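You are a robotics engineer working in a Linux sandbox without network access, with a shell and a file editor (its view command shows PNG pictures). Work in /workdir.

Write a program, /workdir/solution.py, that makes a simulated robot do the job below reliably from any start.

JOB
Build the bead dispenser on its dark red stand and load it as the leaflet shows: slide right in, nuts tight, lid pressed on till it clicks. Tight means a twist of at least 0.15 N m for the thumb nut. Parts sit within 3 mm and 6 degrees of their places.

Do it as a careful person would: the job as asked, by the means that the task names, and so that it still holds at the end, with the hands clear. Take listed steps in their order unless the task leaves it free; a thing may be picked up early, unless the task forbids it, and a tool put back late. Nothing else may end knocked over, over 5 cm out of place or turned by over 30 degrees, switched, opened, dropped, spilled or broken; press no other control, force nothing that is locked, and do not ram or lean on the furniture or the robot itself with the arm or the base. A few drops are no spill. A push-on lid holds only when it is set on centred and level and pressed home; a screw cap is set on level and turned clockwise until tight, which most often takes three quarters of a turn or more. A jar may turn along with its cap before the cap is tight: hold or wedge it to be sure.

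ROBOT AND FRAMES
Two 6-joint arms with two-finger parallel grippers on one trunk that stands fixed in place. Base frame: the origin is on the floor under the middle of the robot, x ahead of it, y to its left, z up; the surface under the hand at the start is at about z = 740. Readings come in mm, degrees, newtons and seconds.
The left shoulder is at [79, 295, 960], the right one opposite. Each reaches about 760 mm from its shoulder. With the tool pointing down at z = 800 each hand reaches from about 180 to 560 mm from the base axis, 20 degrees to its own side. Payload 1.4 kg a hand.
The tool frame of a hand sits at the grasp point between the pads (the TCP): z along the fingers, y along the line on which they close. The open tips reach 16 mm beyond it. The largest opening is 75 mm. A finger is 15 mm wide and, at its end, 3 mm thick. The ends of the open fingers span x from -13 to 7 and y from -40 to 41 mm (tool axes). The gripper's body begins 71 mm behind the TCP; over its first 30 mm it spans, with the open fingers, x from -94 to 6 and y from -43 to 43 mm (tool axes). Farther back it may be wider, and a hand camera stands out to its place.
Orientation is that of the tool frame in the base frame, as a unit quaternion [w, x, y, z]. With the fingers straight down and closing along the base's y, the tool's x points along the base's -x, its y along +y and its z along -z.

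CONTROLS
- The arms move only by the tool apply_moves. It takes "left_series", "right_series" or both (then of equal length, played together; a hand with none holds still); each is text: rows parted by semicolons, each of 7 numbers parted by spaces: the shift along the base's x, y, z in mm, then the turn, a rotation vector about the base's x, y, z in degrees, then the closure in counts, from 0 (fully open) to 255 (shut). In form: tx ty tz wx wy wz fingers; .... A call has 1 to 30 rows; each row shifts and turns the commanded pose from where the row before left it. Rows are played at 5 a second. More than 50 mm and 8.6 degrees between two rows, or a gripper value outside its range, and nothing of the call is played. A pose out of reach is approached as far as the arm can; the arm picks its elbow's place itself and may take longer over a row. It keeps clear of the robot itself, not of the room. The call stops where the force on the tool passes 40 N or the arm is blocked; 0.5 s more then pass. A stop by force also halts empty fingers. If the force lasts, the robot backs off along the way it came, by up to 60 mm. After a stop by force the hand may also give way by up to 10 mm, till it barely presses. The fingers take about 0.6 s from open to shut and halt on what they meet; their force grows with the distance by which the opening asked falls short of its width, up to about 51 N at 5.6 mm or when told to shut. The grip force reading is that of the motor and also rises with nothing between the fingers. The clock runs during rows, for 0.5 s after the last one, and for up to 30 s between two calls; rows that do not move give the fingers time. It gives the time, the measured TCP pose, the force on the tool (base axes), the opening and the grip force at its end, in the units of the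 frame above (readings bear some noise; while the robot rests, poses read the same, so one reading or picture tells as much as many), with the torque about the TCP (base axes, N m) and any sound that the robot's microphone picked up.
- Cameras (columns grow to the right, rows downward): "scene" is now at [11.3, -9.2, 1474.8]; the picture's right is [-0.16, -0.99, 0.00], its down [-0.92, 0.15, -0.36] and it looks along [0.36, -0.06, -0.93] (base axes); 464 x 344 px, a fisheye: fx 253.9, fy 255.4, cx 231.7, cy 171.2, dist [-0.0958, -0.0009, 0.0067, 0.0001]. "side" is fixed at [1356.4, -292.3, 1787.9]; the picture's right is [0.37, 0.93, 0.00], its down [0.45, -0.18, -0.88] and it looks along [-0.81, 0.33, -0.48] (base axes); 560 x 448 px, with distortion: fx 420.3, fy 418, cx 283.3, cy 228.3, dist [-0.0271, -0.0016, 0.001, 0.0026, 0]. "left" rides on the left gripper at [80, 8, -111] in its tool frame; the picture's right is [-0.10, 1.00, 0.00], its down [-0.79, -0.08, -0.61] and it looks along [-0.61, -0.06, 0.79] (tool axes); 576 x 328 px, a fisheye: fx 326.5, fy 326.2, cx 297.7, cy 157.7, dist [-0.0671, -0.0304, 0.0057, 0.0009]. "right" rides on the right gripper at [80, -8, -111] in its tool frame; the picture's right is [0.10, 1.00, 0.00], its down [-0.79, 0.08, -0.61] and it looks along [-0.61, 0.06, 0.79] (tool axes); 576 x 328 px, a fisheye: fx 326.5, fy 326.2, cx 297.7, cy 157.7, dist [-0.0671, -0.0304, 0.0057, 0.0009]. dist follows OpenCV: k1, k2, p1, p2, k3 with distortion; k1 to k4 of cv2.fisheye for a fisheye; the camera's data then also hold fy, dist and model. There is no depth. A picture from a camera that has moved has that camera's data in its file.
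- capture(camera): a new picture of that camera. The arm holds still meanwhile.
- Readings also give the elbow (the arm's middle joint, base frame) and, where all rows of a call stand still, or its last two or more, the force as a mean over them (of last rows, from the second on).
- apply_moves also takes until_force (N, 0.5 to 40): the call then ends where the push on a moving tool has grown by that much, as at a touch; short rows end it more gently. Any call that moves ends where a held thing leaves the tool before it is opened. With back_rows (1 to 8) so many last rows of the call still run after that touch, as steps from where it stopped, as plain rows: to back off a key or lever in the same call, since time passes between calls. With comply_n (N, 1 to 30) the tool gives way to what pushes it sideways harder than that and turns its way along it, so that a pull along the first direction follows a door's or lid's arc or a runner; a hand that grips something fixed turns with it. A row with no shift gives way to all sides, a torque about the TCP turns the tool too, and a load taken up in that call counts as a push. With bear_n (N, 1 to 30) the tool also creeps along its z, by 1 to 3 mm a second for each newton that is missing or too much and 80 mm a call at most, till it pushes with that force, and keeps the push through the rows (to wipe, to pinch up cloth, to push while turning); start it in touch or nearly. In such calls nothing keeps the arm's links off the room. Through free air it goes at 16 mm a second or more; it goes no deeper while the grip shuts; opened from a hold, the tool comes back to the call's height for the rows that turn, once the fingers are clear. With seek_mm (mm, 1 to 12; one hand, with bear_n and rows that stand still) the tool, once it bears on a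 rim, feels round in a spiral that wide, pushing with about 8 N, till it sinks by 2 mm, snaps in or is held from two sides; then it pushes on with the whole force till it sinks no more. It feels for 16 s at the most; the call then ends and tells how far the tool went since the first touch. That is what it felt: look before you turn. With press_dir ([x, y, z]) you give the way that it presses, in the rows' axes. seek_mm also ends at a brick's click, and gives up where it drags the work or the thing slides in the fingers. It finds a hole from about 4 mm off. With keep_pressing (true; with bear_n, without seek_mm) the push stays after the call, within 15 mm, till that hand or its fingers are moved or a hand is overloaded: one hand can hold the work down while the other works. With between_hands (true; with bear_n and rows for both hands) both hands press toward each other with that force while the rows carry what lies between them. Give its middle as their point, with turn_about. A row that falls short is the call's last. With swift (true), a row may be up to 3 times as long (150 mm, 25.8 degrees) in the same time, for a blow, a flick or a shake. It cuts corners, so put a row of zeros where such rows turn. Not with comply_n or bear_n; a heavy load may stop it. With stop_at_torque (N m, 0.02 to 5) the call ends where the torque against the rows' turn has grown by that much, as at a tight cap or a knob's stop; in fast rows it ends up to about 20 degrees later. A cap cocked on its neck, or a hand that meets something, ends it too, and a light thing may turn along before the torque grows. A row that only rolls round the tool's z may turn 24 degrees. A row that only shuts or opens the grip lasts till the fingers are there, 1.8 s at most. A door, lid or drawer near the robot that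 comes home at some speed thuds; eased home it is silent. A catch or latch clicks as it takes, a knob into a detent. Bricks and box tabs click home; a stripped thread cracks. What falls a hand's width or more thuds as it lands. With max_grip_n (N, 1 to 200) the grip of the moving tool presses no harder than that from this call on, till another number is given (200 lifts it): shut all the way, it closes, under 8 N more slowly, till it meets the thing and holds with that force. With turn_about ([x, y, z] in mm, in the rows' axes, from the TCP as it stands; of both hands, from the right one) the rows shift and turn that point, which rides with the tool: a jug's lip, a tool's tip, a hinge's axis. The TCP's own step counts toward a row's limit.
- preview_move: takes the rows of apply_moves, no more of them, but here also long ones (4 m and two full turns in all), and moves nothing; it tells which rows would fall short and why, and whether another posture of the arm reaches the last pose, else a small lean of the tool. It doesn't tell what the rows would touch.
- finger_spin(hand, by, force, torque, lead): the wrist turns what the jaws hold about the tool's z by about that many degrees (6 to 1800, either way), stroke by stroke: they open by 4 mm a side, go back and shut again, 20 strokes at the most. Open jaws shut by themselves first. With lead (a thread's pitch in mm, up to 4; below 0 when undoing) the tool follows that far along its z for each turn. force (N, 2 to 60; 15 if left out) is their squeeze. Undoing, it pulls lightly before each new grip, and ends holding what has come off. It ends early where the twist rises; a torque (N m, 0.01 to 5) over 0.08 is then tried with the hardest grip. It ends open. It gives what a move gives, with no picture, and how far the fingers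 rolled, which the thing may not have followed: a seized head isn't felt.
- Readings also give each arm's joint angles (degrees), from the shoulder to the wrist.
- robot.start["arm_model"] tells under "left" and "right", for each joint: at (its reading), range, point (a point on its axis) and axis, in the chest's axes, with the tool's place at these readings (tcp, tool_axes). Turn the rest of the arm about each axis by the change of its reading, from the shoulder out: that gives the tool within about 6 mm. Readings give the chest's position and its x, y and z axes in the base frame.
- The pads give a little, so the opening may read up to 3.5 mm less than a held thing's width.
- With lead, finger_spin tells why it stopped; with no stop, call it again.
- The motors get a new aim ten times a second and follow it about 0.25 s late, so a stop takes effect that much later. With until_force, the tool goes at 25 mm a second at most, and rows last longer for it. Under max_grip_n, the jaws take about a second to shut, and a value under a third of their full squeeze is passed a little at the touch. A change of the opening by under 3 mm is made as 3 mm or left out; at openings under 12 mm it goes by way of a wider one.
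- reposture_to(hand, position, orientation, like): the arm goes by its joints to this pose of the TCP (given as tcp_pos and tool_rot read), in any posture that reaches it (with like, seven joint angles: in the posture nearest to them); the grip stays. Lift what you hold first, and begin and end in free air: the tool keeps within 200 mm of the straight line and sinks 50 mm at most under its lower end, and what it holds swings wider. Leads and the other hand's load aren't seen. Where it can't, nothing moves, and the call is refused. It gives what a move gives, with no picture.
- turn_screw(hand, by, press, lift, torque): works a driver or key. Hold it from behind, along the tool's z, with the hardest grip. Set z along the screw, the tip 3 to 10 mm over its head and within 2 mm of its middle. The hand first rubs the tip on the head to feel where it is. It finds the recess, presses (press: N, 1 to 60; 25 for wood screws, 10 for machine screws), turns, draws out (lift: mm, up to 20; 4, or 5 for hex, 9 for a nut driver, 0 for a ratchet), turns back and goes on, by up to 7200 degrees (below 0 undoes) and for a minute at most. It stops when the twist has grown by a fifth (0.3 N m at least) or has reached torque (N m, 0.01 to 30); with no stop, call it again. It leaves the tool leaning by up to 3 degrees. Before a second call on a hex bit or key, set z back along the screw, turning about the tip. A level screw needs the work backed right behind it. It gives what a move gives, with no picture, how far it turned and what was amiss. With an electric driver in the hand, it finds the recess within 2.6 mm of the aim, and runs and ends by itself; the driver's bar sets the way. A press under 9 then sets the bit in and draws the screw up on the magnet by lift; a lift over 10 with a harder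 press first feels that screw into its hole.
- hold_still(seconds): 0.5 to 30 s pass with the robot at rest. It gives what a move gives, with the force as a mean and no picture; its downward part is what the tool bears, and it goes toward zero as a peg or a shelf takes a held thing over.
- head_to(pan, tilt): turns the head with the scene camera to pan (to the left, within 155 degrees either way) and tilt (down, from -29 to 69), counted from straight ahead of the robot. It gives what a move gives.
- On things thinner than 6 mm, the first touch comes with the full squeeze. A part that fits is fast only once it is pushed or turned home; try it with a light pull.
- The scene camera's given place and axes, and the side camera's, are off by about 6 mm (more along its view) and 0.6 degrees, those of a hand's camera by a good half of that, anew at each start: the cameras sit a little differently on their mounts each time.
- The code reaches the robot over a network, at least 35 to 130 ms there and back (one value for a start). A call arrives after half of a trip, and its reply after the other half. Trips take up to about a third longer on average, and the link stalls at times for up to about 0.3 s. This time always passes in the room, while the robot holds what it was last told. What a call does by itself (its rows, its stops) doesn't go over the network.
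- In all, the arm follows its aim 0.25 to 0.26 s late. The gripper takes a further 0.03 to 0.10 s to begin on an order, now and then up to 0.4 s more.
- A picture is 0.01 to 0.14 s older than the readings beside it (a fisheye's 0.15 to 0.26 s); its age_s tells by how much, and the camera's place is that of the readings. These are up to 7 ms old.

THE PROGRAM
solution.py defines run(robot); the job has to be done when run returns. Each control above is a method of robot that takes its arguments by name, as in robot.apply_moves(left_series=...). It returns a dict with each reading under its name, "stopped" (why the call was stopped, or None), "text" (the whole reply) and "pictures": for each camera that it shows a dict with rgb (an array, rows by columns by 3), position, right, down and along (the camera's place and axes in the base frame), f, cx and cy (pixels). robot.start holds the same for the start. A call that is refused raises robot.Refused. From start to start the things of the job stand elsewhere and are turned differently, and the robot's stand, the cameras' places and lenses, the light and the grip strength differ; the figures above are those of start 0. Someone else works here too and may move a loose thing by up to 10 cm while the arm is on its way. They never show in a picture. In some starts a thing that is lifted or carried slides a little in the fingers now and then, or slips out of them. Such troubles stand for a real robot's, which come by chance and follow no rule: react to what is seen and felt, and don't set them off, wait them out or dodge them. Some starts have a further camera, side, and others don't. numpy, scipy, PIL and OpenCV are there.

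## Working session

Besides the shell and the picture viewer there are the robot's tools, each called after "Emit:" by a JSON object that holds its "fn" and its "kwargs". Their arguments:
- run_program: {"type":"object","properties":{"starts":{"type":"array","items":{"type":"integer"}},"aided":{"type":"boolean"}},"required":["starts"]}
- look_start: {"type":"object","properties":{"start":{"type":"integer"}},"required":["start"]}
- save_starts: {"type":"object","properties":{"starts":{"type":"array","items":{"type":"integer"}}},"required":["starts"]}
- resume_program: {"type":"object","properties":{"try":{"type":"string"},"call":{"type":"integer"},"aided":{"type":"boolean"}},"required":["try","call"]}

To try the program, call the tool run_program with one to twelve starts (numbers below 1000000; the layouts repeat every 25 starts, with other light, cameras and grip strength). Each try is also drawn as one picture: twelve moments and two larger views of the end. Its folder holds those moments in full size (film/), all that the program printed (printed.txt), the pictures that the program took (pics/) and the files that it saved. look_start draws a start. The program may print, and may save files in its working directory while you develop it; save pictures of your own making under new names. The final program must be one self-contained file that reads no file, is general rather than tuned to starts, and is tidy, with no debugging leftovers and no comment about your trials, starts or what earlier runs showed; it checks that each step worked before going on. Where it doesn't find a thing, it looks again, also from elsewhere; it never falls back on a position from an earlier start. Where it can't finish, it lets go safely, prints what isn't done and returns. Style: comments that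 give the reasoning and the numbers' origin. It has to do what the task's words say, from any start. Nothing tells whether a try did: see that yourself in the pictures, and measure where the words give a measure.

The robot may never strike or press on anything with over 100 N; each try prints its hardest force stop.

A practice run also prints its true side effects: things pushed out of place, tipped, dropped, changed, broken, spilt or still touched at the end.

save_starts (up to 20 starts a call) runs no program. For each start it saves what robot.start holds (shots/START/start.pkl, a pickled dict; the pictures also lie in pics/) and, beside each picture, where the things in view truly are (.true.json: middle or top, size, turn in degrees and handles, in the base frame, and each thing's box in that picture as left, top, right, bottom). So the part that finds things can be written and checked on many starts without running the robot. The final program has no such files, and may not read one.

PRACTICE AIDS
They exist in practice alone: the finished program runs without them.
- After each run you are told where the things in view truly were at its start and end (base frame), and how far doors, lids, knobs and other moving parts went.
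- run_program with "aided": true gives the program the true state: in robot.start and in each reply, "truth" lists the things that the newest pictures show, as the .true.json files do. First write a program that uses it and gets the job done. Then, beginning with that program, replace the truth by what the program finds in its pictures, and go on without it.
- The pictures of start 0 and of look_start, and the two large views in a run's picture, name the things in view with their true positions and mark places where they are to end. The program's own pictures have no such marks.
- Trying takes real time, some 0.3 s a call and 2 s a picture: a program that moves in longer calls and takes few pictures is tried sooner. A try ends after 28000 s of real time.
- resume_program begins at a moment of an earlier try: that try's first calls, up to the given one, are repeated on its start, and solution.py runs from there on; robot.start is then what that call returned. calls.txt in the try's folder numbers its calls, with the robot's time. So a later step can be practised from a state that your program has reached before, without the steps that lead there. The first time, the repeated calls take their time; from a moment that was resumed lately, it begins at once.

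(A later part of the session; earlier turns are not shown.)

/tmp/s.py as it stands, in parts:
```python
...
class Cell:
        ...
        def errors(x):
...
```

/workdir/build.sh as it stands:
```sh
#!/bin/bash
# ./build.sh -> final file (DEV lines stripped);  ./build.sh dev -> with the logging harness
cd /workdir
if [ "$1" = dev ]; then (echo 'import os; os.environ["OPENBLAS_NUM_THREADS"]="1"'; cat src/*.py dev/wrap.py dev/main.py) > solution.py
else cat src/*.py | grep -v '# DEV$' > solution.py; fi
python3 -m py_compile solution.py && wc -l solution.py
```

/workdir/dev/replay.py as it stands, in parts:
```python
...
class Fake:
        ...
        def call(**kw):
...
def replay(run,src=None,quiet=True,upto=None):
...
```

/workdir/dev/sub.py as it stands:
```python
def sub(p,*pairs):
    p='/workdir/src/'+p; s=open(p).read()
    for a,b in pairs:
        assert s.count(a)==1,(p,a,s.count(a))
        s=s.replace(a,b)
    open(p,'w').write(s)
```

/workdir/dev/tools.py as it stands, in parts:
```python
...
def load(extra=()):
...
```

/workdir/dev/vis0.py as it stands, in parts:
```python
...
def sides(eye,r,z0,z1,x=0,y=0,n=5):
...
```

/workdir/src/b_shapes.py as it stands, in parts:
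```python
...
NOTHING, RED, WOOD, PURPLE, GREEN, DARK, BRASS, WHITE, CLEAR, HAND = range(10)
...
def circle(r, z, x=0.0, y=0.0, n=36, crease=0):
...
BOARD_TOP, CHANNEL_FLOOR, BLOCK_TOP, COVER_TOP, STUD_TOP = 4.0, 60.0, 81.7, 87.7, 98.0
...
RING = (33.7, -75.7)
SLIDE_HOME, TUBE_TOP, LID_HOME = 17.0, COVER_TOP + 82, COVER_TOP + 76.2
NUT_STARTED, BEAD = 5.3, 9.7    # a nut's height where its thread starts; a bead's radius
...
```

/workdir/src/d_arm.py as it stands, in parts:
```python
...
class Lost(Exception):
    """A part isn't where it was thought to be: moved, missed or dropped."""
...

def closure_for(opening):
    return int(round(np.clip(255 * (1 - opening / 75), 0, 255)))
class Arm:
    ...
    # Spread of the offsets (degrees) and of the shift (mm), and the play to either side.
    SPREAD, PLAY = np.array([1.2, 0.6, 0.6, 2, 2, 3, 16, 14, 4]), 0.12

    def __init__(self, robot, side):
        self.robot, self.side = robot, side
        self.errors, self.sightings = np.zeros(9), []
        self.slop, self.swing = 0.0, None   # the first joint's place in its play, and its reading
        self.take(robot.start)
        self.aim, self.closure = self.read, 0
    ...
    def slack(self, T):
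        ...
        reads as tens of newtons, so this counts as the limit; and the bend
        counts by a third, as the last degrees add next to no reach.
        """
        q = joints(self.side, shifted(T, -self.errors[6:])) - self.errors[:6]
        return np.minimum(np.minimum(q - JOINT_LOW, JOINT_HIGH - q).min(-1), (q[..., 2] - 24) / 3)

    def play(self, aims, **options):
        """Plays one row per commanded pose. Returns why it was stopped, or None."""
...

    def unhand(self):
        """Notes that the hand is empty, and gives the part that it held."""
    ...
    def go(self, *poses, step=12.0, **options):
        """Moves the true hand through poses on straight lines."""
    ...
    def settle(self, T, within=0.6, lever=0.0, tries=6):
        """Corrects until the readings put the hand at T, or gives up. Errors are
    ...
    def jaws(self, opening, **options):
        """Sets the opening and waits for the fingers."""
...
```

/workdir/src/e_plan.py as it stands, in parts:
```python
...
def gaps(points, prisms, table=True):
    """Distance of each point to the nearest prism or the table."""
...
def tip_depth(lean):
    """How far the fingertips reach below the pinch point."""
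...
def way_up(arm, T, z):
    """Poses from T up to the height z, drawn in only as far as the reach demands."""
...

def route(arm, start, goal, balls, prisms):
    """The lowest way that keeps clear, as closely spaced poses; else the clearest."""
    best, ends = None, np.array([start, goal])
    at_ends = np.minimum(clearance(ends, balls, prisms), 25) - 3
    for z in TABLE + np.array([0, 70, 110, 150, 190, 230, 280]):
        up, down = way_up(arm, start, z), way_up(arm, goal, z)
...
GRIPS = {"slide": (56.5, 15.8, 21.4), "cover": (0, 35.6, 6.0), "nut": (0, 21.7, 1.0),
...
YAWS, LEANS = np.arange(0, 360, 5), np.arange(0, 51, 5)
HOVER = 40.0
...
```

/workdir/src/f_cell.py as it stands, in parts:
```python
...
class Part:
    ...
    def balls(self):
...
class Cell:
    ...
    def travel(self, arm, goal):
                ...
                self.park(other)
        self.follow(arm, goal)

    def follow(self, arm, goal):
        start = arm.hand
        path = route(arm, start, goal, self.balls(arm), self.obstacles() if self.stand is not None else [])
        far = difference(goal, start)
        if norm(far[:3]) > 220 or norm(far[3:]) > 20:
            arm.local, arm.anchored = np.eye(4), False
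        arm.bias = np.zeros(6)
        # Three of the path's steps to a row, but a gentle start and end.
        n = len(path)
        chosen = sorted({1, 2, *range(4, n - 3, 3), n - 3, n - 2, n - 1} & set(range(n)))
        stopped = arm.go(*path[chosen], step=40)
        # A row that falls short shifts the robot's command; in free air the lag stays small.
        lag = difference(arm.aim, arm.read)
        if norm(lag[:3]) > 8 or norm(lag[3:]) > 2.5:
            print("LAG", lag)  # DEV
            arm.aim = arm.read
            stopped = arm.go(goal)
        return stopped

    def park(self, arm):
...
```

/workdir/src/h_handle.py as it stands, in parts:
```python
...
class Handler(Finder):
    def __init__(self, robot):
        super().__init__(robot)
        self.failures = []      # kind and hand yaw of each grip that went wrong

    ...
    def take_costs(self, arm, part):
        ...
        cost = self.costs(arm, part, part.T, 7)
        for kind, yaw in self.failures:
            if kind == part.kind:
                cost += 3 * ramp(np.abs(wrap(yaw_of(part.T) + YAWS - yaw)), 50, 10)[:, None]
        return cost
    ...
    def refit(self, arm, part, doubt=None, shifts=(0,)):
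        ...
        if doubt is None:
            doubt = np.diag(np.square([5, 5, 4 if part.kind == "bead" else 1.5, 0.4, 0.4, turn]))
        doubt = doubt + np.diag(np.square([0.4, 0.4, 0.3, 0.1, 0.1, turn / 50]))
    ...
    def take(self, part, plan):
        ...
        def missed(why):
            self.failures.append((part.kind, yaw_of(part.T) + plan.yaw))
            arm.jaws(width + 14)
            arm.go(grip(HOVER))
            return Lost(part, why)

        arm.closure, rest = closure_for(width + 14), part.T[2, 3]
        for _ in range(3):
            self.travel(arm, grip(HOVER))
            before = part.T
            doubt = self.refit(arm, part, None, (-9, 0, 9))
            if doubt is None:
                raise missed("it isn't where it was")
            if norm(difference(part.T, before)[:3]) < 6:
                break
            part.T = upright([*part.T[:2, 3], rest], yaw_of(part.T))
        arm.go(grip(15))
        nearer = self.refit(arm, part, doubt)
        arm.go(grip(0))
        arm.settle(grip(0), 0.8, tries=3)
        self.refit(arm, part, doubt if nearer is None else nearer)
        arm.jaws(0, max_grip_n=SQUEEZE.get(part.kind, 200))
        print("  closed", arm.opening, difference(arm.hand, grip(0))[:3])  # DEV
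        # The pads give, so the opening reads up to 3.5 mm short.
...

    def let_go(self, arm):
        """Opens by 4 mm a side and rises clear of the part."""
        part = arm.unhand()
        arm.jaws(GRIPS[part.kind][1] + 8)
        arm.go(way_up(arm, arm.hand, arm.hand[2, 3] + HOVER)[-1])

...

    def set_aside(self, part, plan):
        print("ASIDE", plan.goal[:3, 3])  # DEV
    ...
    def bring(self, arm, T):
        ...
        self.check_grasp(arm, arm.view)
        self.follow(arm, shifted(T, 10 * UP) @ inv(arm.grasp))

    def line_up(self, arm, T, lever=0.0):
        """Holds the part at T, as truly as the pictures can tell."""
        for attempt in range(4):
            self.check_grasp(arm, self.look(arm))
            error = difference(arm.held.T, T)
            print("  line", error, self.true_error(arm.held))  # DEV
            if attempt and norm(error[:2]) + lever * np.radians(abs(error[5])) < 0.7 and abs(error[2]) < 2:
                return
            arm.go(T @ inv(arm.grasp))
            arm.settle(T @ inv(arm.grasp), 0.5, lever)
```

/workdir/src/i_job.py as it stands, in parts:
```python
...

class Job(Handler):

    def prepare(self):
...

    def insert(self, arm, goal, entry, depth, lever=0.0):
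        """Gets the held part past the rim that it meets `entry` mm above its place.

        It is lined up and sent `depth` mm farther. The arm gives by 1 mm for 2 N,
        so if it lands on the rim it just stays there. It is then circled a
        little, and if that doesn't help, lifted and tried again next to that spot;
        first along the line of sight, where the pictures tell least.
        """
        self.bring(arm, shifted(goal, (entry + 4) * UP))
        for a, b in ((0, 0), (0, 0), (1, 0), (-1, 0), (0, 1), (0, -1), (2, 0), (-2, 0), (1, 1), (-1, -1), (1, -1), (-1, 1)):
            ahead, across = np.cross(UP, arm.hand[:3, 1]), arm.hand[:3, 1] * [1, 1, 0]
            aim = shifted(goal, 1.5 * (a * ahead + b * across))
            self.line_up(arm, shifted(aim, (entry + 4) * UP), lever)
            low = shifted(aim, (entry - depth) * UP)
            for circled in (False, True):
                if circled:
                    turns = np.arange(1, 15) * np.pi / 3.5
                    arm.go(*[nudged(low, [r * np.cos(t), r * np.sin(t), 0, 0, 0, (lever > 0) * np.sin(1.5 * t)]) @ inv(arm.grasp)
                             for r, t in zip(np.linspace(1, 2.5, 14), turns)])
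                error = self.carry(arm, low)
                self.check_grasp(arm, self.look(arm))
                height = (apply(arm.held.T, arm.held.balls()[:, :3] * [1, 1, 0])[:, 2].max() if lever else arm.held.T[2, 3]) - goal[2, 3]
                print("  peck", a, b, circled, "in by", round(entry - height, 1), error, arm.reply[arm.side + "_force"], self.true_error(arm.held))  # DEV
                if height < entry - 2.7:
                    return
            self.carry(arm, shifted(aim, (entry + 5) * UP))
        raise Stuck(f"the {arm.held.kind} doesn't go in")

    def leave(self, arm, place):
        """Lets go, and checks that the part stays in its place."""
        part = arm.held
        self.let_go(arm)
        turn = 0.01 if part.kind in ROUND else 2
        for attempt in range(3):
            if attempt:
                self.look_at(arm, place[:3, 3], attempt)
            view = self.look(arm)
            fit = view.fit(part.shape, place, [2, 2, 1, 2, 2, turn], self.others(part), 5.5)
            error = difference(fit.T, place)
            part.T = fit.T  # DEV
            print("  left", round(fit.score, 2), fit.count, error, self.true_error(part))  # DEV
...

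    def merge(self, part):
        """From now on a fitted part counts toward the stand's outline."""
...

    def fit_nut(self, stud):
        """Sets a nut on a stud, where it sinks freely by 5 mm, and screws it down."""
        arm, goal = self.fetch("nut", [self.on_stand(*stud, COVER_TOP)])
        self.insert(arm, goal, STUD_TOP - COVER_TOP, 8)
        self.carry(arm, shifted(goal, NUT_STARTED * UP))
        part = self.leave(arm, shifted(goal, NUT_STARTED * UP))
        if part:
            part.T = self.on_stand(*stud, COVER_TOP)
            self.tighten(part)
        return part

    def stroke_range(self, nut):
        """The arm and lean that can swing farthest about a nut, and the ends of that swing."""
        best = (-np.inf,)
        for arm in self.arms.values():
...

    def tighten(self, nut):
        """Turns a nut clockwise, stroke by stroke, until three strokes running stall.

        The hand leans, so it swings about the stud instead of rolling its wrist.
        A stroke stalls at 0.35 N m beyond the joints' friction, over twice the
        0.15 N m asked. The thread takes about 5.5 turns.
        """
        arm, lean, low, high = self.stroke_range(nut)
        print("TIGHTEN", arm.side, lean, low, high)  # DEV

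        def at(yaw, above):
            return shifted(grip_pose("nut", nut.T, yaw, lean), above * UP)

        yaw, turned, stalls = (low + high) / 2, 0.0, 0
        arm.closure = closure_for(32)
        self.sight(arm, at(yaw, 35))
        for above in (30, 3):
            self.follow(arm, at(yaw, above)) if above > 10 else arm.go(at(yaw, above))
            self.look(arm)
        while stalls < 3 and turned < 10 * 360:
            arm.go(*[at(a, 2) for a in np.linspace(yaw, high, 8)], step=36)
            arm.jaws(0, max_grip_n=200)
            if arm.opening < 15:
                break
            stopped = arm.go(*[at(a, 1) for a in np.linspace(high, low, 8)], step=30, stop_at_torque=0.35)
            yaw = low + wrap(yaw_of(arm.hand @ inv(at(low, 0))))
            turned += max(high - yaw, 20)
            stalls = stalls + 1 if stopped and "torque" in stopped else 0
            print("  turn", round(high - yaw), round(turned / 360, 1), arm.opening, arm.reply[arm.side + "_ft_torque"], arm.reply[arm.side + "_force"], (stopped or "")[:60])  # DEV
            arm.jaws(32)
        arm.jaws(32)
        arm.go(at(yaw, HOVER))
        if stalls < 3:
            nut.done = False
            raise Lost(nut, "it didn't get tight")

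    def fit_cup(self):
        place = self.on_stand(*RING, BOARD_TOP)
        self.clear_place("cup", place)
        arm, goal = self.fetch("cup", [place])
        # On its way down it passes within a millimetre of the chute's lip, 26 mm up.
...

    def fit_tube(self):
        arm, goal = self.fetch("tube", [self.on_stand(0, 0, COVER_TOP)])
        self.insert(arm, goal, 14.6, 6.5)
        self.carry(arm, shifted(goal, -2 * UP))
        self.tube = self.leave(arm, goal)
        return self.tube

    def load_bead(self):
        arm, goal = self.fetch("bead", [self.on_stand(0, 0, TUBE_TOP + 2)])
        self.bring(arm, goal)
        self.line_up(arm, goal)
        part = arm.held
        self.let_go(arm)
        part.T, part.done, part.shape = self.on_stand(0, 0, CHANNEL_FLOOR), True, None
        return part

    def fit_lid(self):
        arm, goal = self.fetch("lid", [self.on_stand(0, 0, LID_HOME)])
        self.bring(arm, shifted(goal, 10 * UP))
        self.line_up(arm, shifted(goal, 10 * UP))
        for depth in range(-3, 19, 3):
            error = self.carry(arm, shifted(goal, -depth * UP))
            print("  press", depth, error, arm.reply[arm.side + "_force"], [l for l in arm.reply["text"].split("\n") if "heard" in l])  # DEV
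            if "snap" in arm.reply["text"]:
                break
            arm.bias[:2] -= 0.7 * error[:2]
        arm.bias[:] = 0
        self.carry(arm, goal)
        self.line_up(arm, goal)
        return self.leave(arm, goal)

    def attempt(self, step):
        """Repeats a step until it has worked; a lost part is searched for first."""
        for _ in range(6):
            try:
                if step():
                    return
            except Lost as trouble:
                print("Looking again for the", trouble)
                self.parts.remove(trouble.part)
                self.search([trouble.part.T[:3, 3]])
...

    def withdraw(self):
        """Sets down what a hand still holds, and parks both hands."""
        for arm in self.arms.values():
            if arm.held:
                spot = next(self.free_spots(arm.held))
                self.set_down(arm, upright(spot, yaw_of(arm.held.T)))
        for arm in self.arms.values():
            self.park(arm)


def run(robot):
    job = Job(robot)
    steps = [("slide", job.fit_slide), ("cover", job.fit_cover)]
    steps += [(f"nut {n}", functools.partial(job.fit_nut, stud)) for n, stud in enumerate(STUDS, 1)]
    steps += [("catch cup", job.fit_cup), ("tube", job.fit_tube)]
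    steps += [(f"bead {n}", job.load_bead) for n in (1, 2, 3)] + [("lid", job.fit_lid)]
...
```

```bash
cd /workdir; for r in 013_start12 013_start17 013_start14; do echo $r; grep -A40 "STEP lid" runs/$r/out.txt | grep -v -E "held|refit" | cut -c1-170; done; cat runs/013_start12/printed.txt | tail -5; tail -3 runs/013_start12/calls.txt
```

```text
013_start12
STEP lid 971.7
TAKE lid left 9.7 25 50 [539.99  11.62 740.18]
  closed 40.4 [2.74 0.07 3.98]
  line [-2.8  -1.61 10.91 -0.58  0.95  0.51] TRUE [1.  1.3 1.3] tilt 1
  line [-0.9  -1.06 -0.33 -0.    0.11 -0.18] TRUE [0.6 1.1 1.1] tilt 1
  line [-0.75 -0.45 -1.1   0.59 -0.19 -0.08] TRUE [1.  1.2 1.3] tilt 1
  line [-1.05 -1.32 -0.06 -0.16 -0.03 -0.16] TRUE [0.8 0.9 1.3] tilt 1
  press -3 [-0.46  0.1   1.21  0.1  -0.03 -0.04] [-0.1, 0.1, 1.9] []
  press 0 [-0.13  0.1   1.91  0.04 -0.13 -0.05] [1.8, -1.1, 3.3] []
  press 3 [ 0.46  0.12  3.7   0.02 -0.38 -0.  ] [2.5, -0.3, 8.7] []
  press 6 [ 0.02 -0.12  5.8  -0.08 -0.32 -0.02] [3.6, -0.1, 10.8] ['heard: snap']
  line [-0.27 -0.55  2.    0.88  0.31  0.83] TRUE [1.1 0.8 1.4] tilt 1
  line [-0.45  0.09  0.97  0.41 -0.01  0.18] TRUE [1.5 1.5 1.4] tilt 1
  left 0.84 73 [ 0.74 -0.37  1.21  0.68  0.69  0.  ] TRUE [0.9 1.8 1.6] tilt 0
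Done: the dispenser is built and loaded.
cpu 28.411868652
013_start17
STEP lid 30.6
TAKE lid right 1.6 0 20 [ 275.06 -505.3   741.15]
  closed 40.8 [-0.04 -0.82  0.14]
  line [-0.61  1.55 12.99  0.75  0.02  0.2 ] TRUE [ 1.8 -0.  -0.6] tilt 1
  line [ 1.26  1.74 -0.12  0.12 -0.08  0.13] TRUE [ 1.7 -0.3  0.3] tilt 2
  line [ 1.91  1.53 -0.04  0.11 -0.13  0.15] TRUE [ 1.4 -1.1  0.4] tilt 2
  line [ 1.16  1.02 -0.67 -0.07 -0.02  0.15] TRUE [ 1.6 -0.6  0.7] tilt 2
  press -3 [-0.41  0.15  0.88 -0.12  0.14  0.02] [1.2, -0.4, 1.9] []
  press 0 [-0.16  0.13  0.97 -0.12  0.14  0.02] [-2.5, 0.7, 1.8] []
  press 3 [ 0.04  0.75  3.21  0.09 -0.    0.04] [1.6, -0.2, 9.2] []
  press 6 [-0.86  1.58  4.55  0.29  0.11  0.03] [1.3, -1.3, 14.3] ['heard: snap']
  line [ 0.12  1.76  0.28  0.65 -0.13 -0.01] TRUE [ 1.8 -0.4  0.7] tilt 1
  line [0.6  1.87 0.56 0.21 0.13 0.13] TRUE [ 1.4 -0.1 -0. ] tilt 2
  line [0.58 1.83 0.16 0.17 0.11 0.04] TRUE [ 1.4 -0.1  0.6] tilt 2
  line [0.44 1.65 0.21 0.27 0.03 0.05] TRUE [ 0.9 -0.8  0.6] tilt 2
  left 0.74 74 [-0.58 -0.65  0.02  0.61 -0.28 -0.  ] TRUE [1.9 0.1 0.4] tilt 0
Done: the dispenser is built and loaded.
cpu 35.826976945
013_start14
STEP lid 975.7
TAKE lid right 11.2 45 125 [ 593.17 -112.37  739.78]
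  closed 40.6 [ 0.84 -0.12  1.94]
  line [-0.1  -0.32  9.27 -0.17  0.62  0.04] TRUE [0.8 1.  2.7] tilt 1
  line [ 0.63  0.66  0.27  0.01 -0.19 -0.03] TRUE [-0.2  0.6  2.7] tilt 0
  line [ 0.65  0.6   0.36  0.01 -0.18 -0.04] TRUE [-0.1  0.6  2.8] tilt 0
  line [ 0.59  0.63  0.35 -0.04 -0.15 -0.03] TRUE [-0.1  0.6  2.8] tilt 0
  press -3 [-0.44 -0.88  1.58 -0.02  0.07 -0.19] [1.1, 1.4, -0.3] []
  press 0 [ 0.06 -0.23  2.87  0.17 -0.13 -0.15] [2.2, 2.8, 2.0] []
  press 3 [-0.31  0.13  1.68  0.04  0.09 -0.09] [-3.2, -2.0, 0.4] []
  press 6 [-0.1  -0.22  3.42  0.12  0.01 -0.17] [-1.1, 0.2, 0.5] []
  press 9 [-0.31  0.13  3.12  0.09 -0.05 -0.08] [3.4, 3.0, 1.2] []
  press 12 [-0.19  0.11  2.62  0.09 -0.05 -0.07] [1.3, 0.6, 1.4] []
  press 15 [ 0.27  0.26  2.71  0.12  0.01 -0.18] [-0.2, 0.8, 1.8] []
  press 18 [-0.78 -0.76  0.87 -0.02  0.07 -0.22] [-4.9, -2.7, -1.3] []
  line [ 1.07  0.91 -1.53 -0.25  0.12 -0.03] TRUE [0.6 1.1 2.9] tilt 1
  line [ 0.58  0.24  1.39 -0.07 -0.03 -0.01] TRUE [-0.7 -0.4  2.8] tilt 0
  left 0.14 74 [ 1.39 -1.24  0.11  0.47  1.72  0.  ] TRUE [ 0.8  1.6 71.5] tilt 0
  left 0.06 79 [ 0.96  0.24  0.29 -0.26  0.07 -0.  ] TRUE [-0.8  1.  71.7] tilt 0
  left 0.08 78 [ 0.99 -0.24  0.26  0.23  0.43 -0.  ] TRUE [-0.2  1.  71.7] tilt 0
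Looking again for the lid: it didn't stay in its place
Stopped (can't find: lid). Not done: lid
cpu 42.599348789
635 1100.0 s apply_moves
636 1100.3 s capture
637 1105.7 s apply_moves
```

```bash
cd /workdir; python3 dev/pics.py runs/013_start12 | tr ' ' '\n' | tail -22 | tr '\n' ' '; echo; python3 dev/pics.py runs/013_start17 | tr ' ' '\n' | tail -22 | tr '\n' ' '
```

```text
539r 547r 550r 554r 556r 561r 564r 566r 568r 575r 582l 584l 589l 592l 594l 596l 604l 612l 615l 625l 633l 636l 
644r 649r 652r 654r 656r 664r 670r 672r 677r 679r 683r 686r 688r 690r 695r 700r 702r 709r 717r 725r 733r 743r 
```

```bash
cd /workdir; python3 dev/pics.py runs/013_start12 1.2 3 561,592,594 ; cp tmp/m.png tmp/m1.png; python3 dev/pics.py runs/013_start17 1.2 3 652,688,690; python3 -c "
import cv2,numpy as np
a=cv2.imread('tmp/m1.png');b=cv2.imread('tmp/m.png');cv2.imwrite('tmp/m.png',np.vstack([a,b]))"
```

```text
(no output)
```

View /workdir/tmp/m.png

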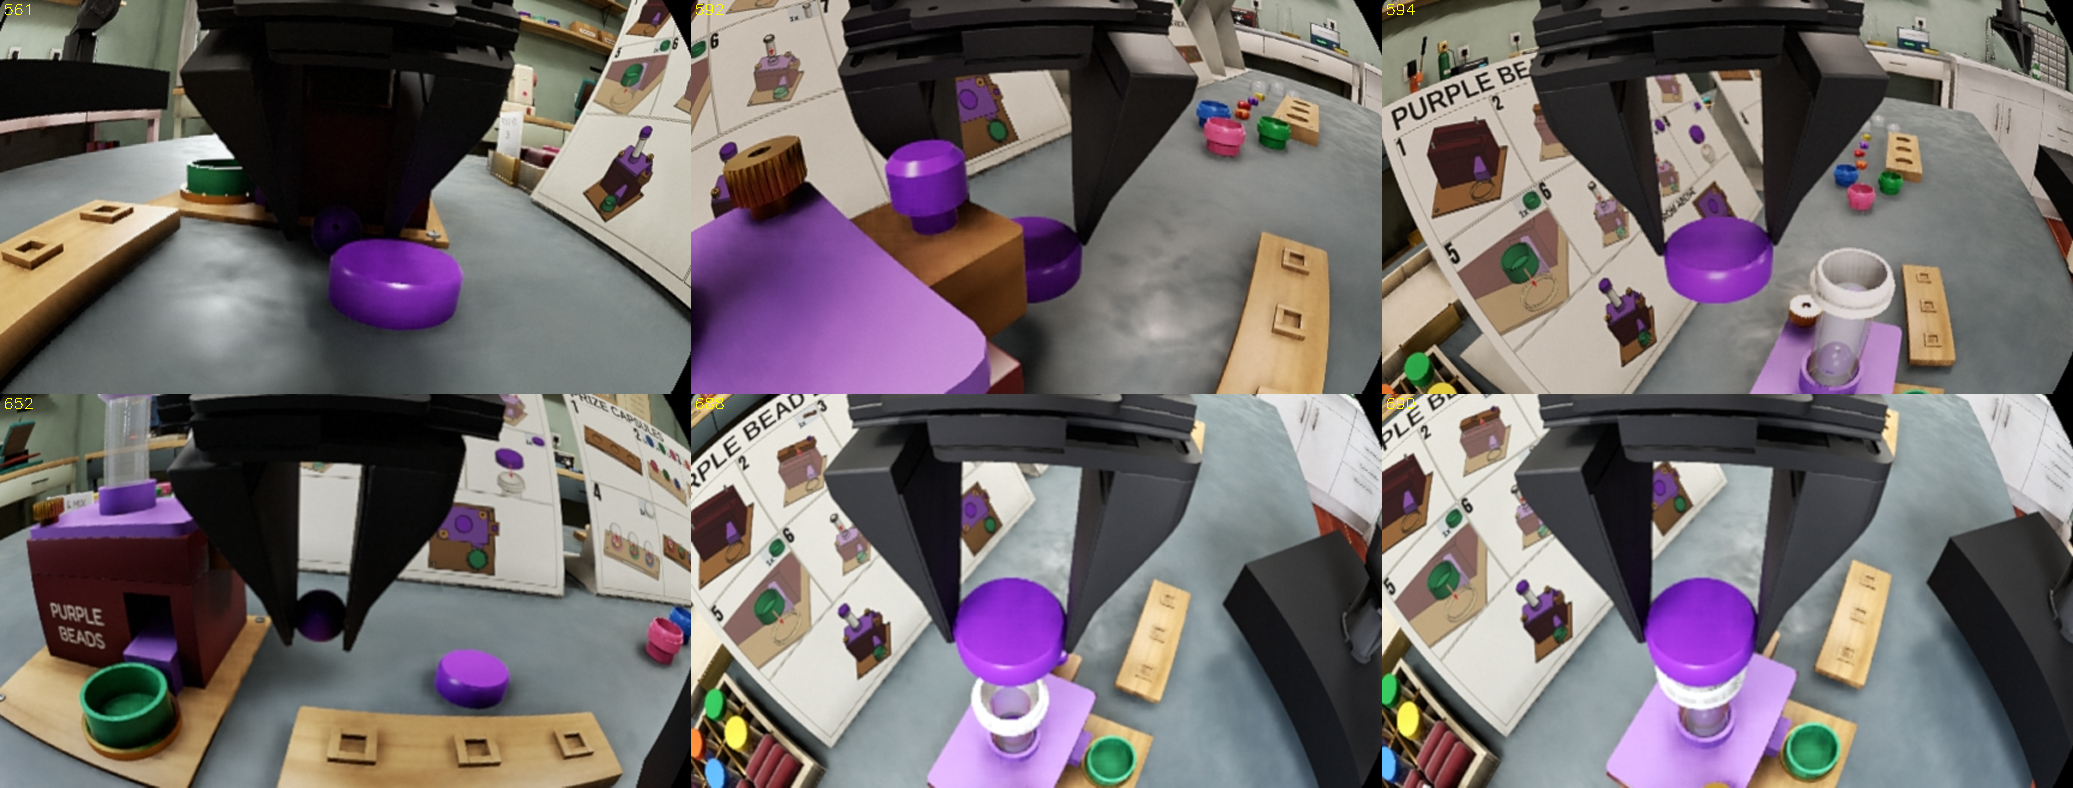

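```bash
cd /workdir; cp -r src tmp/src_013; cd dev; python3 - <<'E'
from sub import sub
sub('d_arm.py',
('''def closure_for(opening):''','''def closure_for(opening):'''),
('''    SPREAD, PLAY = np.array([1.2, 0.6, 0.6, 2, 2, 3, 16, 14, 4]), 0.12
''','''    SPREAD, PLAY = np.array([1.2, 0.6, 0.6, 2, 2, 3, 16, 14, 4]), 0.12
    # The robot's beam and the feet of its arms as prisms, and the balls around the
    # hand that its controller keeps off them (see "planning"), as preview_move
    # tells them. The last ball is for the camera, which the controller leaves out.
    BODY = [(5, 0, 0, 125, 425, 0, 840), (60, 300, 0, 0, 0, 45, 960), (60, -300, 0, 0, 0, 45, 960)]
    GUARD = np.array([(-8, 0, -10, 50), (-55, 0, -45, 92), (-44, 0, -143, 128), (83, 0, -123, 45)])
'''),
('''        counts by a third, as the last degrees add next to no reach.
        """
        q = joints(self.side, shifted(T, -self.errors[6:])) - self.errors[:6]
        return np.minimum(np.minimum(q - JOINT_LOW, JOINT_HIGH - q).min(-1), (q[..., 2] - 24) / 3)
''','''        counts by a third, as the last degrees add next to no reach. The robot's
        own body is a limit too, with 3 mm of room for a degree.
        """
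        q = joints(self.side, shifted(T, -self.errors[6:])) - self.errors[:6]
        room = (gaps(apply(T, self.GUARD[:, :3]), self.BODY, table=False) - self.GUARD[:, 3]).min(-1)
        return np.minimum(np.minimum(q - JOINT_LOW, JOINT_HIGH - q).min(-1), np.minimum(q[..., 2] - 24, room) / 3)
'''),
('''    def unhand(self):''','''    def resync(self, share):
        """Moves the command, as it is remembered, toward the readings.

        The robot's own command shifts where a row falls short, and creeps by
        tenths of a millimetre a call. In free air the hand rests near it.
        """
        self.aim = nudged(self.aim, share * difference(self.read, self.aim))

    def unhand(self):'''),
)
sub('e_plan.py',
('''def route(arm, start, goal, balls, prisms):
    """The lowest way that keeps clear, as closely spaced poses; else the clearest."""''',
'''def route(arm, start, goal, balls, prisms, lowest=0):
    """The lowest way that keeps clear, as closely spaced poses; else the clearest."""'''),
('''    for z in TABLE + np.array([0, 70, 110, 150, 190, 230, 280]):''','''    for z in [TABLE + height for height in (0, 70, 110, 150, 190, 230, 280) if height >= lowest]:'''),
)
sub('f_cell.py',
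('''        self.follow(arm, goal)

    def follow(self, arm, goal):
        start = arm.hand
        path = route(arm, start, goal, self.balls(arm), self.obstacles() if self.stand is not None else [])
        far = difference(goal, start)
        if norm(far[:3]) > 220 or norm(far[3:]) > 20:
            arm.local, arm.anchored = np.eye(4), False
        arm.bias = np.zeros(6)
        # Three of the path's steps to a row, but a gentle start and end.
        n = len(path)
        chosen = sorted({1, 2, *range(4, n - 3, 3), n - 3, n - 2, n - 1} & set(range(n)))
        stopped = arm.go(*path[chosen], step=40)
        # A row that falls short shifts the robot's command; in free air the lag stays small.
        lag = difference(arm.aim, arm.read)
        if norm(lag[:3]) > 8 or norm(lag[3:]) > 2.5:
            print("LAG", lag)  # DEV
            arm.aim = arm.read
            stopped = arm.go(goal)
        return stopped
''','''        return self.follow(arm, goal)

    def follow(self, arm, goal):
        """Tells whether the hand got to `goal`. After a stop it tries a higher way."""
        lowest = 0
        for _ in range(3):
            far = difference(goal, arm.hand)
            if norm(far[:3]) > 220 or norm(far[3:]) > 20:
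                arm.local, arm.anchored = np.eye(4), False
            arm.bias = np.zeros(6)
            path = route(arm, arm.hand, goal, self.balls(arm), [] if self.stand is None else self.obstacles(), lowest)
            # Three of the path's steps to a row, but a gentle start and end.
            n = len(path)
            chosen = sorted({1, 2, *range(4, n - 3, 3), n - 3, n - 2, n - 1} & set(range(n)))
            stopped = arm.go(*path[chosen], step=40)
            # Friction leaves a hand up to 5 mm and 1.5 degrees behind; more means that rows fell short.
            lag = difference(arm.aim, arm.read)
            arrived = not stopped and norm(lag[:3]) < 8 and norm(lag[3:]) < 2.5
            arm.resync(0.4 if arrived else 1)
            if arrived:
                return True
            print("LAG", lag, stopped)  # DEV
            lowest += 110 if stopped else 0
        return False
'''),
)
sub('h_handle.py',
('''        self.failures = []      # kind and hand yaw of each grip that went wrong''','''        self.failures = []      # arm, place and hand yaw of each grip that went wrong'''),
('''        for kind, yaw in self.failures:
            if kind == part.kind:
                cost += 3 * ramp(''','''        for other, place, yaw in self.failures:
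            if other is arm and norm(place - part.T[:3, 3]) < 30:
                cost += 4 * ramp('''),
('''4 if part.kind == "bead" else 1.5, 0.4, 0.4, turn]))''','''4 if part.kind == "bead" else 2, 0.4, 0.4, turn]))'''),
('''            self.failures.append((part.kind, yaw_of(part.T) + plan.yaw))
            arm.jaws(width + 14)
            arm.go(grip(HOVER))
            return Lost(part, why)

        arm.closure, rest = closure_for(width + 14), part.T[2, 3]
        for _ in range(3):
            self.travel(arm, grip(HOVER))
            before = part.T
            doubt = self.refit(arm, part, None, (-9, 0, 9))
            if doubt is None:
                raise missed("it isn't where it was")
            if norm(difference(part.T, before)[:3]) < 6:
                break
            part.T = upright([*part.T[:2, 3], rest], yaw_of(part.T))
        arm.go(grip(15))
        nearer = self.refit(arm, part, doubt)
        arm.go(grip(0))
        arm.settle(grip(0), 0.8, tries=3)
        self.refit(arm, part, doubt if nearer is None else nearer)
        arm.jaws(0, max_grip_n=SQUEEZE.get(part.kind, 200))
''','''            self.failures.append((arm, part.T[:3, 3], yaw_of(part.T) + plan.yaw))
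            arm.jaws(width + 14)
            arm.go(way_up(arm, arm.hand, grip(HOVER)[2, 3])[-1])
            return Lost(part, why)

        arm.closure = closure_for(width + 14)
        for _ in range(3):
            if not self.travel(arm, grip(HOVER)):
                raise missed("the hand can't get there")
            before = part.T
            doubt = self.refit(arm, part, None, (-9, 0, 9))
            if doubt is None:
                raise missed("it isn't where it was")
            if norm(difference(part.T, before)[:3]) < 6:
                break
        for above in (15, 0):
            stopped = arm.go(grip(above))
            if not above and not stopped:
                arm.settle(grip(0), 0.8, tries=3)
            if stopped or norm(difference(arm.hand, grip(above))[:3]) > (9 if above else 4):
                arm.resync(1)
                raise missed("the hand can't get down to it")
            nearer = self.refit(arm, part, doubt)
            doubt = doubt if nearer is None else nearer
        arm.settle(grip(0), 1.2, tries=2)
        arm.jaws(0, max_grip_n=SQUEEZE.get(part.kind, 200))
'''),
('''    def let_go(self, arm):
        """Opens by 4 mm a side and rises clear of the part."""
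        part = arm.unhand()
        arm.jaws(GRIPS[part.kind][1] + 8)
''','''    def lower(self, arm, T, lag=6.5):
        """Sends the held part down to T in steps of 2 mm; gives the last step's pose.

        It ends at a click, or where the part stays `lag` mm behind: friction
        accounts for 2 mm of that, and each further mm is a push of 2 N. The push
        would drive a leaning hand outward, so each step steers it back.
        """
        arm.bias[2], top = 0, difference(arm.hand @ arm.grasp, T)[2]
        for above in np.linspace(top, 0, 2 + int(abs(top) / 2))[1:]:
            error = self.carry(arm, shifted(T, above * UP))
            print("     low", round(above, 1), error, arm.reply[arm.side + "_force"])  # DEV
            if error[2] > lag or "snap" in arm.reply["text"]:
                break
            arm.bias = np.clip(arm.bias - error * [0.6, 0.6, 0, 0, 0, 0.4], -6, 6)
        return shifted(T, above * UP)

    def let_go(self, arm):
        """Stops pushing, opens and rises clear of the part.

        It opens by 4 mm a side, but by 10 on top of the tube, where there is room.
        """
        part = arm.unhand()
        arm.play([nudged(arm.aim, difference(arm.read, arm.aim) * [1, 1, 0, 1, 1, 1])])
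        arm.jaws(GRIPS[part.kind][1] + (20 if part.kind in ("tube", "lid") else 8))
'''),
('''        self.follow(arm, shifted(T, 10 * UP) @ inv(arm.grasp))

''','''        self.follow(arm, shifted(T, 10 * UP) @ inv(arm.grasp))
        self.check_grasp(arm, self.look(arm))

'''),
('''        """Holds the part at T, as truly as the pictures can tell."""
        for attempt in range(4):
            self.check_grasp(arm, self.look(arm))
            error = difference(arm.held.T, T)
            print("  line", error, self.true_error(arm.held))  # DEV
            if attempt and norm(error[:2]) + lever * np.radians(abs(error[5])) < 0.7 and abs(error[2]) < 2:
                return
            arm.go(T @ inv(arm.grasp))
            arm.settle(T @ inv(arm.grasp), 0.5, lever)
''','''        """Holds the part at T, as truly as the pictures can tell."""
        for _ in range(3):
            arm.go(T @ inv(arm.grasp))
            arm.settle(T @ inv(arm.grasp), 0.6, lever, 4)
            self.check_grasp(arm, self.look(arm))
            error = difference(arm.held.T, T)
            print("  line", error, self.true_error(arm.held))  # DEV
            if norm(error[:2]) + lever * np.radians(abs(error[5])) < 1 and abs(error[2]) < 2:
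                return
'''),
)
E
grep -n "def settle" -A16 ../src/d_arm.py
```

```text
169:    def settle(self, T, within=0.6, lever=0.0, tries=6):
170-        """Corrects until the readings put the hand at T, or gives up. Errors are
171-        taken at the held part, if any; `lever` is how far from there, in mm, a
172-        turn about the vertical still matters.
173-
174-        Friction scatters each stop by about 0.5 mm (1 mm in height), so only a
175-        part of each error is fed back.
176-        """
177-        for _ in range(tries):
178-            error = difference(T @ self.grasp, self.hand @ self.grasp)
179-            if np.hypot(norm(error[:2]), lever * np.radians(error[5])) < within and abs(error[2]) < 2 * within:
180-                return True
181-            self.bias = np.clip(self.bias + 0.6 * error, -6, 6)
182-            self.go(T)
183-        return False
184-
185-    def jaws(self, opening, **options):
```

```bash
cd /workdir/dev; python3 - <<'E'
from sub import sub
sub('h_handle.py',('''        arm.play([nudged(arm.aim, difference(arm.read, arm.aim) * [1, 1, 0, 1, 1, 1])])''','''        arm.play([arm.read])'''))
s=open('../src/i_job.py').read()
a=s.index('    def insert('); b=s.index('    def merge(')
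s=s[:a]+'''    def insert(self, arm, goal, entry, depth, lever=0.0):
        """Gets the held part past the rim that it meets `entry` mm above its place.

        It is lined up and sent `depth` mm farther. The arm gives, so if it lands
        on the rim it just stays there. It is then circled a little, and if that
        doesn't help, lifted and tried again where the hole now most likely is.
        """
        rim = shifted(goal, entry * UP)
        self.bring(arm, shifted(rim, 5 * UP))
        guesses, aim = Guesses(arm, rim), rim
        for _ in range(12):
            self.line_up(arm, shifted(aim, 5 * UP), lever)
            low = self.lower(arm, shifted(aim, -depth * UP))
            for circled in (False, True):
                if circled:
                    turns = np.arange(1, 15) * np.pi / 3.5
                    arm.go(*[nudged(low, [r * np.cos(t), r * np.sin(t), 0, 0, 0, (lever > 0) * np.sin(1.5 * t)]) @ inv(arm.grasp)
                             for r, t in zip(np.linspace(1, 2.5, 14), turns)], low @ inv(arm.grasp))
                    self.lower(arm, shifted(aim, -depth * UP))
                self.check_grasp(arm, self.look(arm))
                at = difference(arm.held.T, rim)[:3]
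                if lever:
                    at[2] = apply(arm.held.T, arm.held.balls()[:, :3] * [1, 1, 0])[:, 2].max() - rim[2, 3]
                print("  PECK", difference(aim, rim)[:2], circled, "at", at, arm.reply[arm.side + "_force"], self.true_error(arm.held))  # DEV
                # On the rim a part reads within 1.5 mm of its height; in the hole, 4 mm lower.
                if at[2] < -2.7 and norm(at[:2]) < 4:
                    return
                guesses.missed(at, arm.held.kind == "nut" and norm(at[:2]) < 4)
            aim = shifted(rim, guesses.best())
            arm.bias[:] = 0
            self.carry(arm, shifted(arm.held.T, (6 - at[2]) * UP))
        raise Stuck(f"the {arm.held.kind} doesn't go in")

    def confirm(self, arm, part, place):
        """Whether a part shows in its place, from where the hand is or from two other sides."""
        for attempt in range(3):
            if attempt:
                self.look_at(arm, place[:3, 3], 35 if attempt == 1 else -35)
            doubt = [2, 2, 1, 2, 2, 0.01 if part.kind in ROUND else 2]
            fit = self.look(arm).fit(part.shape, place, doubt, self.others(part), 5.5)
            error = difference(fit.T, place)
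            print("  left", part.kind, round(fit.score, 2), fit.count, error, self.true_error(Part(part.kind, fit.T)))  # DEV
            if fit.score > 0.35 and fit.count >= 15 and norm(error[:3]) < 2.5 and norm(error[3:]) < 4.5:
                return True
        return False

    def leave(self, arm, place):
        """Lets go. Gives the part if it stays in its place, else notes where it is."""
        part = arm.held
        self.let_go(arm)
        if self.confirm(arm, part, place):
            part.T, part.done = place, True
            return part
        doubt = [6, 6, 6, 8, 8, 0.01 if part.kind in ROUND else 6]
        fit = arm.view.fit_around(part.shape, place, doubt, (-8, 0, 8), self.others(part), 8)
        if fit.score < 0.5:
            raise Lost(part, "it didn't stay in its place")
        part.T = fit.T
        return None

    def look_at(self, arm, point, turn, ways=((230, 50), (280, 42), (340, 35), (420, 30))):
        """Takes the hand to where it sees a point, at one of the distances and elevations `ways`."""
        spots = (self.viewpoint(arm, point, d, e, turn * share) for share in (1, 0.5, 0) for d, e in ways)
        spot = next((T for T in spots if T is not None), None)
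        return spot is not None and self.travel(arm, spot)

'''+s[b:]
a=s.index('    def fit_nut('); b=s.index('    def stroke_range(')
s=s[:a]+'''    def fit_nut(self, stud):
        """Sets a nut on a stud, where it sinks freely by 5 mm, and screws it down."""
        place = self.on_stand(*stud, COVER_TOP)
        arm, goal = self.fetch("nut", [place])
        self.insert(arm, goal, STUD_TOP - COVER_TOP, 8)
        self.carry(arm, shifted(goal, (NUT_STARTED - 2) * UP))
        nut = self.leave(arm, shifted(place, NUT_STARTED * UP))
        if nut:
            nut.T = place
            if not any(self.tighten(nut) for _ in range(3)):
                raise Stuck("a nut doesn't get tight")
        return nut

'''+s[b:]
a=s.index('    def tighten('); b=s.index('    def fit_cup(')
s=s[:a]+'''    def tighten(self, nut):
        """Turns a nut clockwise, stroke by stroke, until three strokes running stall.

        The hand leans, so it swings about the stud instead of rolling its wrist.
        A stroke stalls at 0.35 N m beyond the joints' friction, over twice the
        0.15 N m asked. The thread takes 6 turns; after fewer than 5, a picture
        has to show that the nut is down on the cover.
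        """
        arm, lean, low, high = self.stroke_range(nut)
        print("TIGHTEN", arm.side, lean, low, high)  # DEV

        def at(yaw, above):
            return shifted(grip_pose("nut", nut.T, yaw, lean), above * UP)

        yaw, turned, stalls = (low + high) / 2, 0.0, 0
        arm.closure = closure_for(32)
        self.sight(arm, at(yaw, 35))
        self.follow(arm, at(yaw, 30))
        self.look(arm)
        arm.go(at(yaw, 3))
        self.look(arm)
        while stalls < 3 and turned < 8 * 360:
            arm.go(*[at(a, 2) for a in np.linspace(yaw, high, 5)], step=36)
            arm.resync(0.3)
            print("   start", difference(arm.hand, at(high, 2)))  # DEV
            arm.jaws(0, max_grip_n=200)
            if arm.opening < 15:
                break
            stopped = arm.go(*[at(a, 1) for a in np.linspace(high, low, 5)], step=28, stop_at_torque=0.35)
            yaw = low + wrap(yaw_of(arm.hand @ inv(at(low, 0))))
            turned += max(high - yaw, 20)
            stalls = stalls + 1 if stopped and "torque" in stopped else 0
            print("  turn", round(high - yaw), round(turned / 360, 1), arm.opening, arm.reply[arm.side + "_ft_torque"], arm.reply[arm.side + "_force"], (stopped or "")[:60])  # DEV
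            arm.jaws(32)
        arm.jaws(32)
        arm.go(at(yaw, HOVER))
        self.confirm(arm, nut, nut.T)  # DEV
        return stalls == 3 and (turned > 5 * 360 or self.confirm(arm, nut, nut.T))

'''+s[b:]
a=s.index('    def fit_tube('); b=s.index('    def attempt(')
s=s[:a]+'''    def fit_tube(self):
        arm, goal = self.fetch("tube", [self.on_stand(0, 0, COVER_TOP)])
        self.insert(arm, goal, SOCKET_TOP - COVER_TOP, 7)
        self.lower(arm, shifted(goal, -3 * UP))
        return self.leave(arm, goal)

    @property
    def tube(self):
        return next(part for part in self.parts if part.kind == "tube")

    def over_tube(self, arm, goal):
        """Brings the held part above `goal`, and gives that pose set right by the
        tube's mouth: the tube has a degree or two of play in its socket."""
        self.bring(arm, shifted(goal, 10 * UP))
        tube, mouth = self.tube, [0, 0, TUBE_TOP - COVER_TOP]
        fit = arm.view.fit(tube.shape, tube.T, [0.5, 0.5, 0.7, 0.8, 0.8, 0.01], self.others(tube), 5.5)
        print("  mouth", round(fit.score, 2), fit.count, apply(fit.T, mouth) - apply(tube.T, mouth))  # DEV
        return shifted(goal, apply(fit.T, mouth) - apply(tube.T, mouth)) if fit.score > 0.4 else goal

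    def load_bead(self):
        arm, goal = self.fetch("bead", [self.on_stand(0, 0, TUBE_TOP + 2)])
        # Opening fingers would catch the tube's rim, so their tips stay 6 mm above it.
        hand = goal @ inv(arm.grasp)
        tips = hand[2, 3] - tip_depth(180 - tilt_of(hand)) - TABLE - TUBE_TOP
        goal = self.over_tube(arm, shifted(goal, max(0, 6 - tips) * UP))
        self.line_up(arm, goal)
        bead = arm.held
        self.let_go(arm)
        bead.T, bead.done, bead.shape = self.on_stand(0, 0, CHANNEL_FLOOR), True, None
        if not self.confirm(arm, self.tube, self.tube.T):
            raise Stuck("the tube is no longer in its socket")
        if sum(part.kind == "bead" and part.done for part in self.parts) == 2:  # DEV
            self.third_bead_shows()  # DEV
        if all(part.done for part in self.parts if part.kind == "bead"):
            self.third_bead_shows()
        return bead

    def third_bead_shows(self):
        """Whether the pile of beads reaches above the socket, which takes all three.

        From 15 degrees above, the purple cover isn't in the background. The milky
        wall pales the bead, so its colour is compared with that higher up.
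        """
        top = apply(self.stand, [0, 0, CHANNEL_FLOOR + 5 * BEAD + 3])
        for turn, arm in itertools.product((0, 35, -35), sorted(self.arms.values(), key=lambda a: radius(a.side, top))):
            if self.look_at(arm, top, turn, ((240, 15), (300, 15), (380, 15))):
                view = self.look(arm)
                bead, empty = (view.at(view.looks[PURPLE], top + circle(3, z, n=8)[:, :3]).mean() for z in (0, 30))
                print("  PILE", arm.side, turn, round(bead, 2), round(empty, 2))  # DEV
                if bead > empty + 0.3:
                    return True
                return False  # DEV
        return False

    def fit_lid(self):
        """Presses the lid on until it clicks, which takes about 13 N; it is given up to 25."""
        arm, goal = self.fetch("lid", [self.on_stand(0, 0, LID_HOME)])
        goal = self.over_tube(arm, goal)
        guesses, aim = Guesses(arm, goal), goal
        for _ in range(8):
            self.line_up(arm, shifted(aim, 10 * UP))
            self.lower(arm, shifted(aim, -18 * UP), 13)
            if "snap" in arm.reply["text"]:
                return self.leave(arm, goal)
            guesses.missed(difference(arm.hand @ arm.grasp, goal)[:3], False)
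            aim = shifted(goal, guesses.best())
            arm.bias[:] = 0
        raise Stuck("the lid doesn't click")

'''+s[b:]
s=s.replace('''class Job(Handler):
''','''class Guesses:
    """Where a hole may truly be, counted from where the pictures put it.

    They are off by about 1.5 mm along the line of sight and by 0.7 mm across it.
    """

    def __init__(self, arm, place):
        random, sight = np.random.default_rng(0), place[:3, 3] - (arm.hand @ arm.mount)[:3, 3]
        self.spots = random.normal(0, 0.7, (2000, 3)) + np.outer(random.normal(0, 1.5, 2000), sight / norm(sight))
        self.odds, self.heights = np.ones(2000), []

    def missed(self, at, on_top):
        """A part has come down at `at`, so the hole is over a millimetre from there.
        If it rests flat `on_top`, its height also tells the error along the line of sight."""
        self.odds *= 0.2 + ramp(norm(self.spots[:, :2] - at[:2]), 0.6, 1.5)
        self.heights += [at[2]] * bool(on_top)

    def best(self):
        odds = self.odds
        if self.heights:
            odds = odds * (0.05 + np.exp(-0.5 * ((self.spots[:, 2] - np.median(self.heights)) / 0.5) ** 2))
        near = np.exp(-0.5 * (norm(self.spots[:400, None, :2] - self.spots[:, :2]) / 0.8) ** 2)
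        return self.spots[(near @ odds).argmax()] * [1, 1, 0]


class Job(Handler):
''')
a=s.index('    def withdraw('); b=s.index('def run(')
s=s[:a]+'''    def withdraw(self):
        """Sets down what a hand still holds, and parks both hands."""
        for arm in self.arms.values():
            part = arm.held
            try:
                if part:
                    arm.go(way_up(arm, arm.hand, arm.hand[2, 3] + HOVER)[-1])
                    self.set_down(arm, self.spot_for(arm))
            except Lost as trouble:
                print("Dropped the", trouble)
        for arm in self.arms.values():
            self.park(arm)


'''+s[b:]
open('../src/i_job.py','w').write(s)
sub('b_shapes.py',('''SLIDE_HOME, TUBE_TOP, LID_HOME = 17.0, COVER_TOP + 82, COVER_TOP + 76.2''','''SLIDE_HOME, SOCKET_TOP, TUBE_TOP, LID_HOME = 17.0, COVER_TOP + 14.6, COVER_TOP + 82, COVER_TOP + 76.2'''))
sub('h_handle.py',('''    def set_aside(self, part, plan):''','''    def spot_for(self, arm):
        """The free spot and turn at which the hand can best set down what it holds."""
        part, options = arm.held, []
        level = upright(part.T[:3, 3], yaw_of(part.T)) if part.kind != "bead" else part.T
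        for spot in self.free_spots(part):
            poses = upright(spot, YAWS) @ pose([-GRIPS[part.kind][0], 0, 0], level[:3, :3] if part.kind == "bead" else np.eye(3))
            hands = poses @ inv(arm.grasp)
            room = np.minimum(gaps(apply(hands, self.balls(arm)[:, :3]), self.obstacles(), table=False).min(1), 3 * arm.slack(hands))
            options.append((room.max(), poses[room.argmax()]))
        return max(options, key=lambda option: option[0])[1]

    def set_aside(self, part, plan):'''))
E
cd ..; ./build.sh dev; sed -n '/^def run/,$p' src/i_job.py
```

```text
2030 solution.py
def run(robot):
    job = Job(robot)
    steps = [("slide", job.fit_slide), ("cover", job.fit_cover)]
    steps += [(f"nut {n}", functools.partial(job.fit_nut, stud)) for n, stud in enumerate(STUDS, 1)]
    steps += [("catch cup", job.fit_cup), ("tube", job.fit_tube)]
    steps += [(f"bead {n}", job.load_bead) for n in (1, 2, 3)] + [("lid", job.fit_lid)]
    try:
        job.prepare()
        while steps:
            print("STEP", steps[0][0], job.arms["left"].reply["clock"])  # DEV
            job.attempt(steps[0][1])
            steps.pop(0)
        print("Done: the dispenser is built and loaded.")
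    except (Stuck, robot.Refused) as trouble:
        print(f"Stopped ({trouble}). Not done:", ", ".join(name for name, _ in steps))
    job.withdraw()
```

```bash
cd /workdir/dev; python3 - <<'E'
from sub import sub
sub('h_handle.py',('''        part, options = arm.held, []
        level = upright(part.T[:3, 3], yaw_of(part.T)) if part.kind != "bead" else part.T
        for spot in self.free_spots(part):
            poses = upright(spot, YAWS) @ pose([-GRIPS[part.kind][0], 0, 0], level[:3, :3] if part.kind == "bead" else np.eye(3))
''','''        options = []
        for spot in self.free_spots(arm.held):
            poses = upright(spot, YAWS) @ pose([-GRIPS[arm.held.kind][0], 0, 0])
'''))
E
cd ..; python3 - <<'E'
import json
T=json.load(open('tmp/true_stands.json')); print(T)
E
./build.sh dev; python3 -m pyflakes solution.py 2>&1 | head; python3 - <<'E'
import sys; sys.path.insert(0,'/workdir/dev')
from replay import *
m,rec,f=replay('runs/013_start17',src='solution.py',quiet=False)
E
```

```text
[[505, 79.5, -90], [413.3, -371.7, -135], [505, 129.5, -90], [505, 181, -90], [555, 129.5, -90]]
2029 solution.py
python3.13: No module named pyflakes
stand 0.8069378543915839 (array([ 422.33, -371.06,  739.68]), np.float64(-134.28856572922882))
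left mount [-7.42 -5.35  3.55 -0.15  0.03  0.14] off [-1.08  0.59  0.16  0.77  1.6  -0.94 -2.29 -3.81 -0.85]
right mount [-2.28 -4.94  1.57 -0.01  0.07  0.09] off [ 0.08  0.04  0.07  0.77 -3.34 -4.68 10.3  -6.62 -0.06]
STEP slide 30.6
TAKE slide right 0.0 0 180 [444.17  -5.64 740.65]
  refit 0.9 0.9 99 [2.72 1.52 2.11 0.26 0.4  0.53]
  refit 0.88 0.88 90 [ 0.2  -0.62 -0.17  0.    0.19 -0.04]
  refit 0.85 0.85 65 [ 0.15 -0.45 -0.21  0.09  0.12 -0.03]
  closed 14.6 [-1.04  0.27 35.65]
diverged at call 51: apply_moves vs capture
```

```bash
cd /workdir; python3 - <<'E'
import json
T=json.load(open('tmp/true_stands.json')); T+=[[555,29.5,-90],[505,-20.5,-90]]; json.dump(T,open('tmp/true_stands.json','w'))
E
```

```text
(no output)
```

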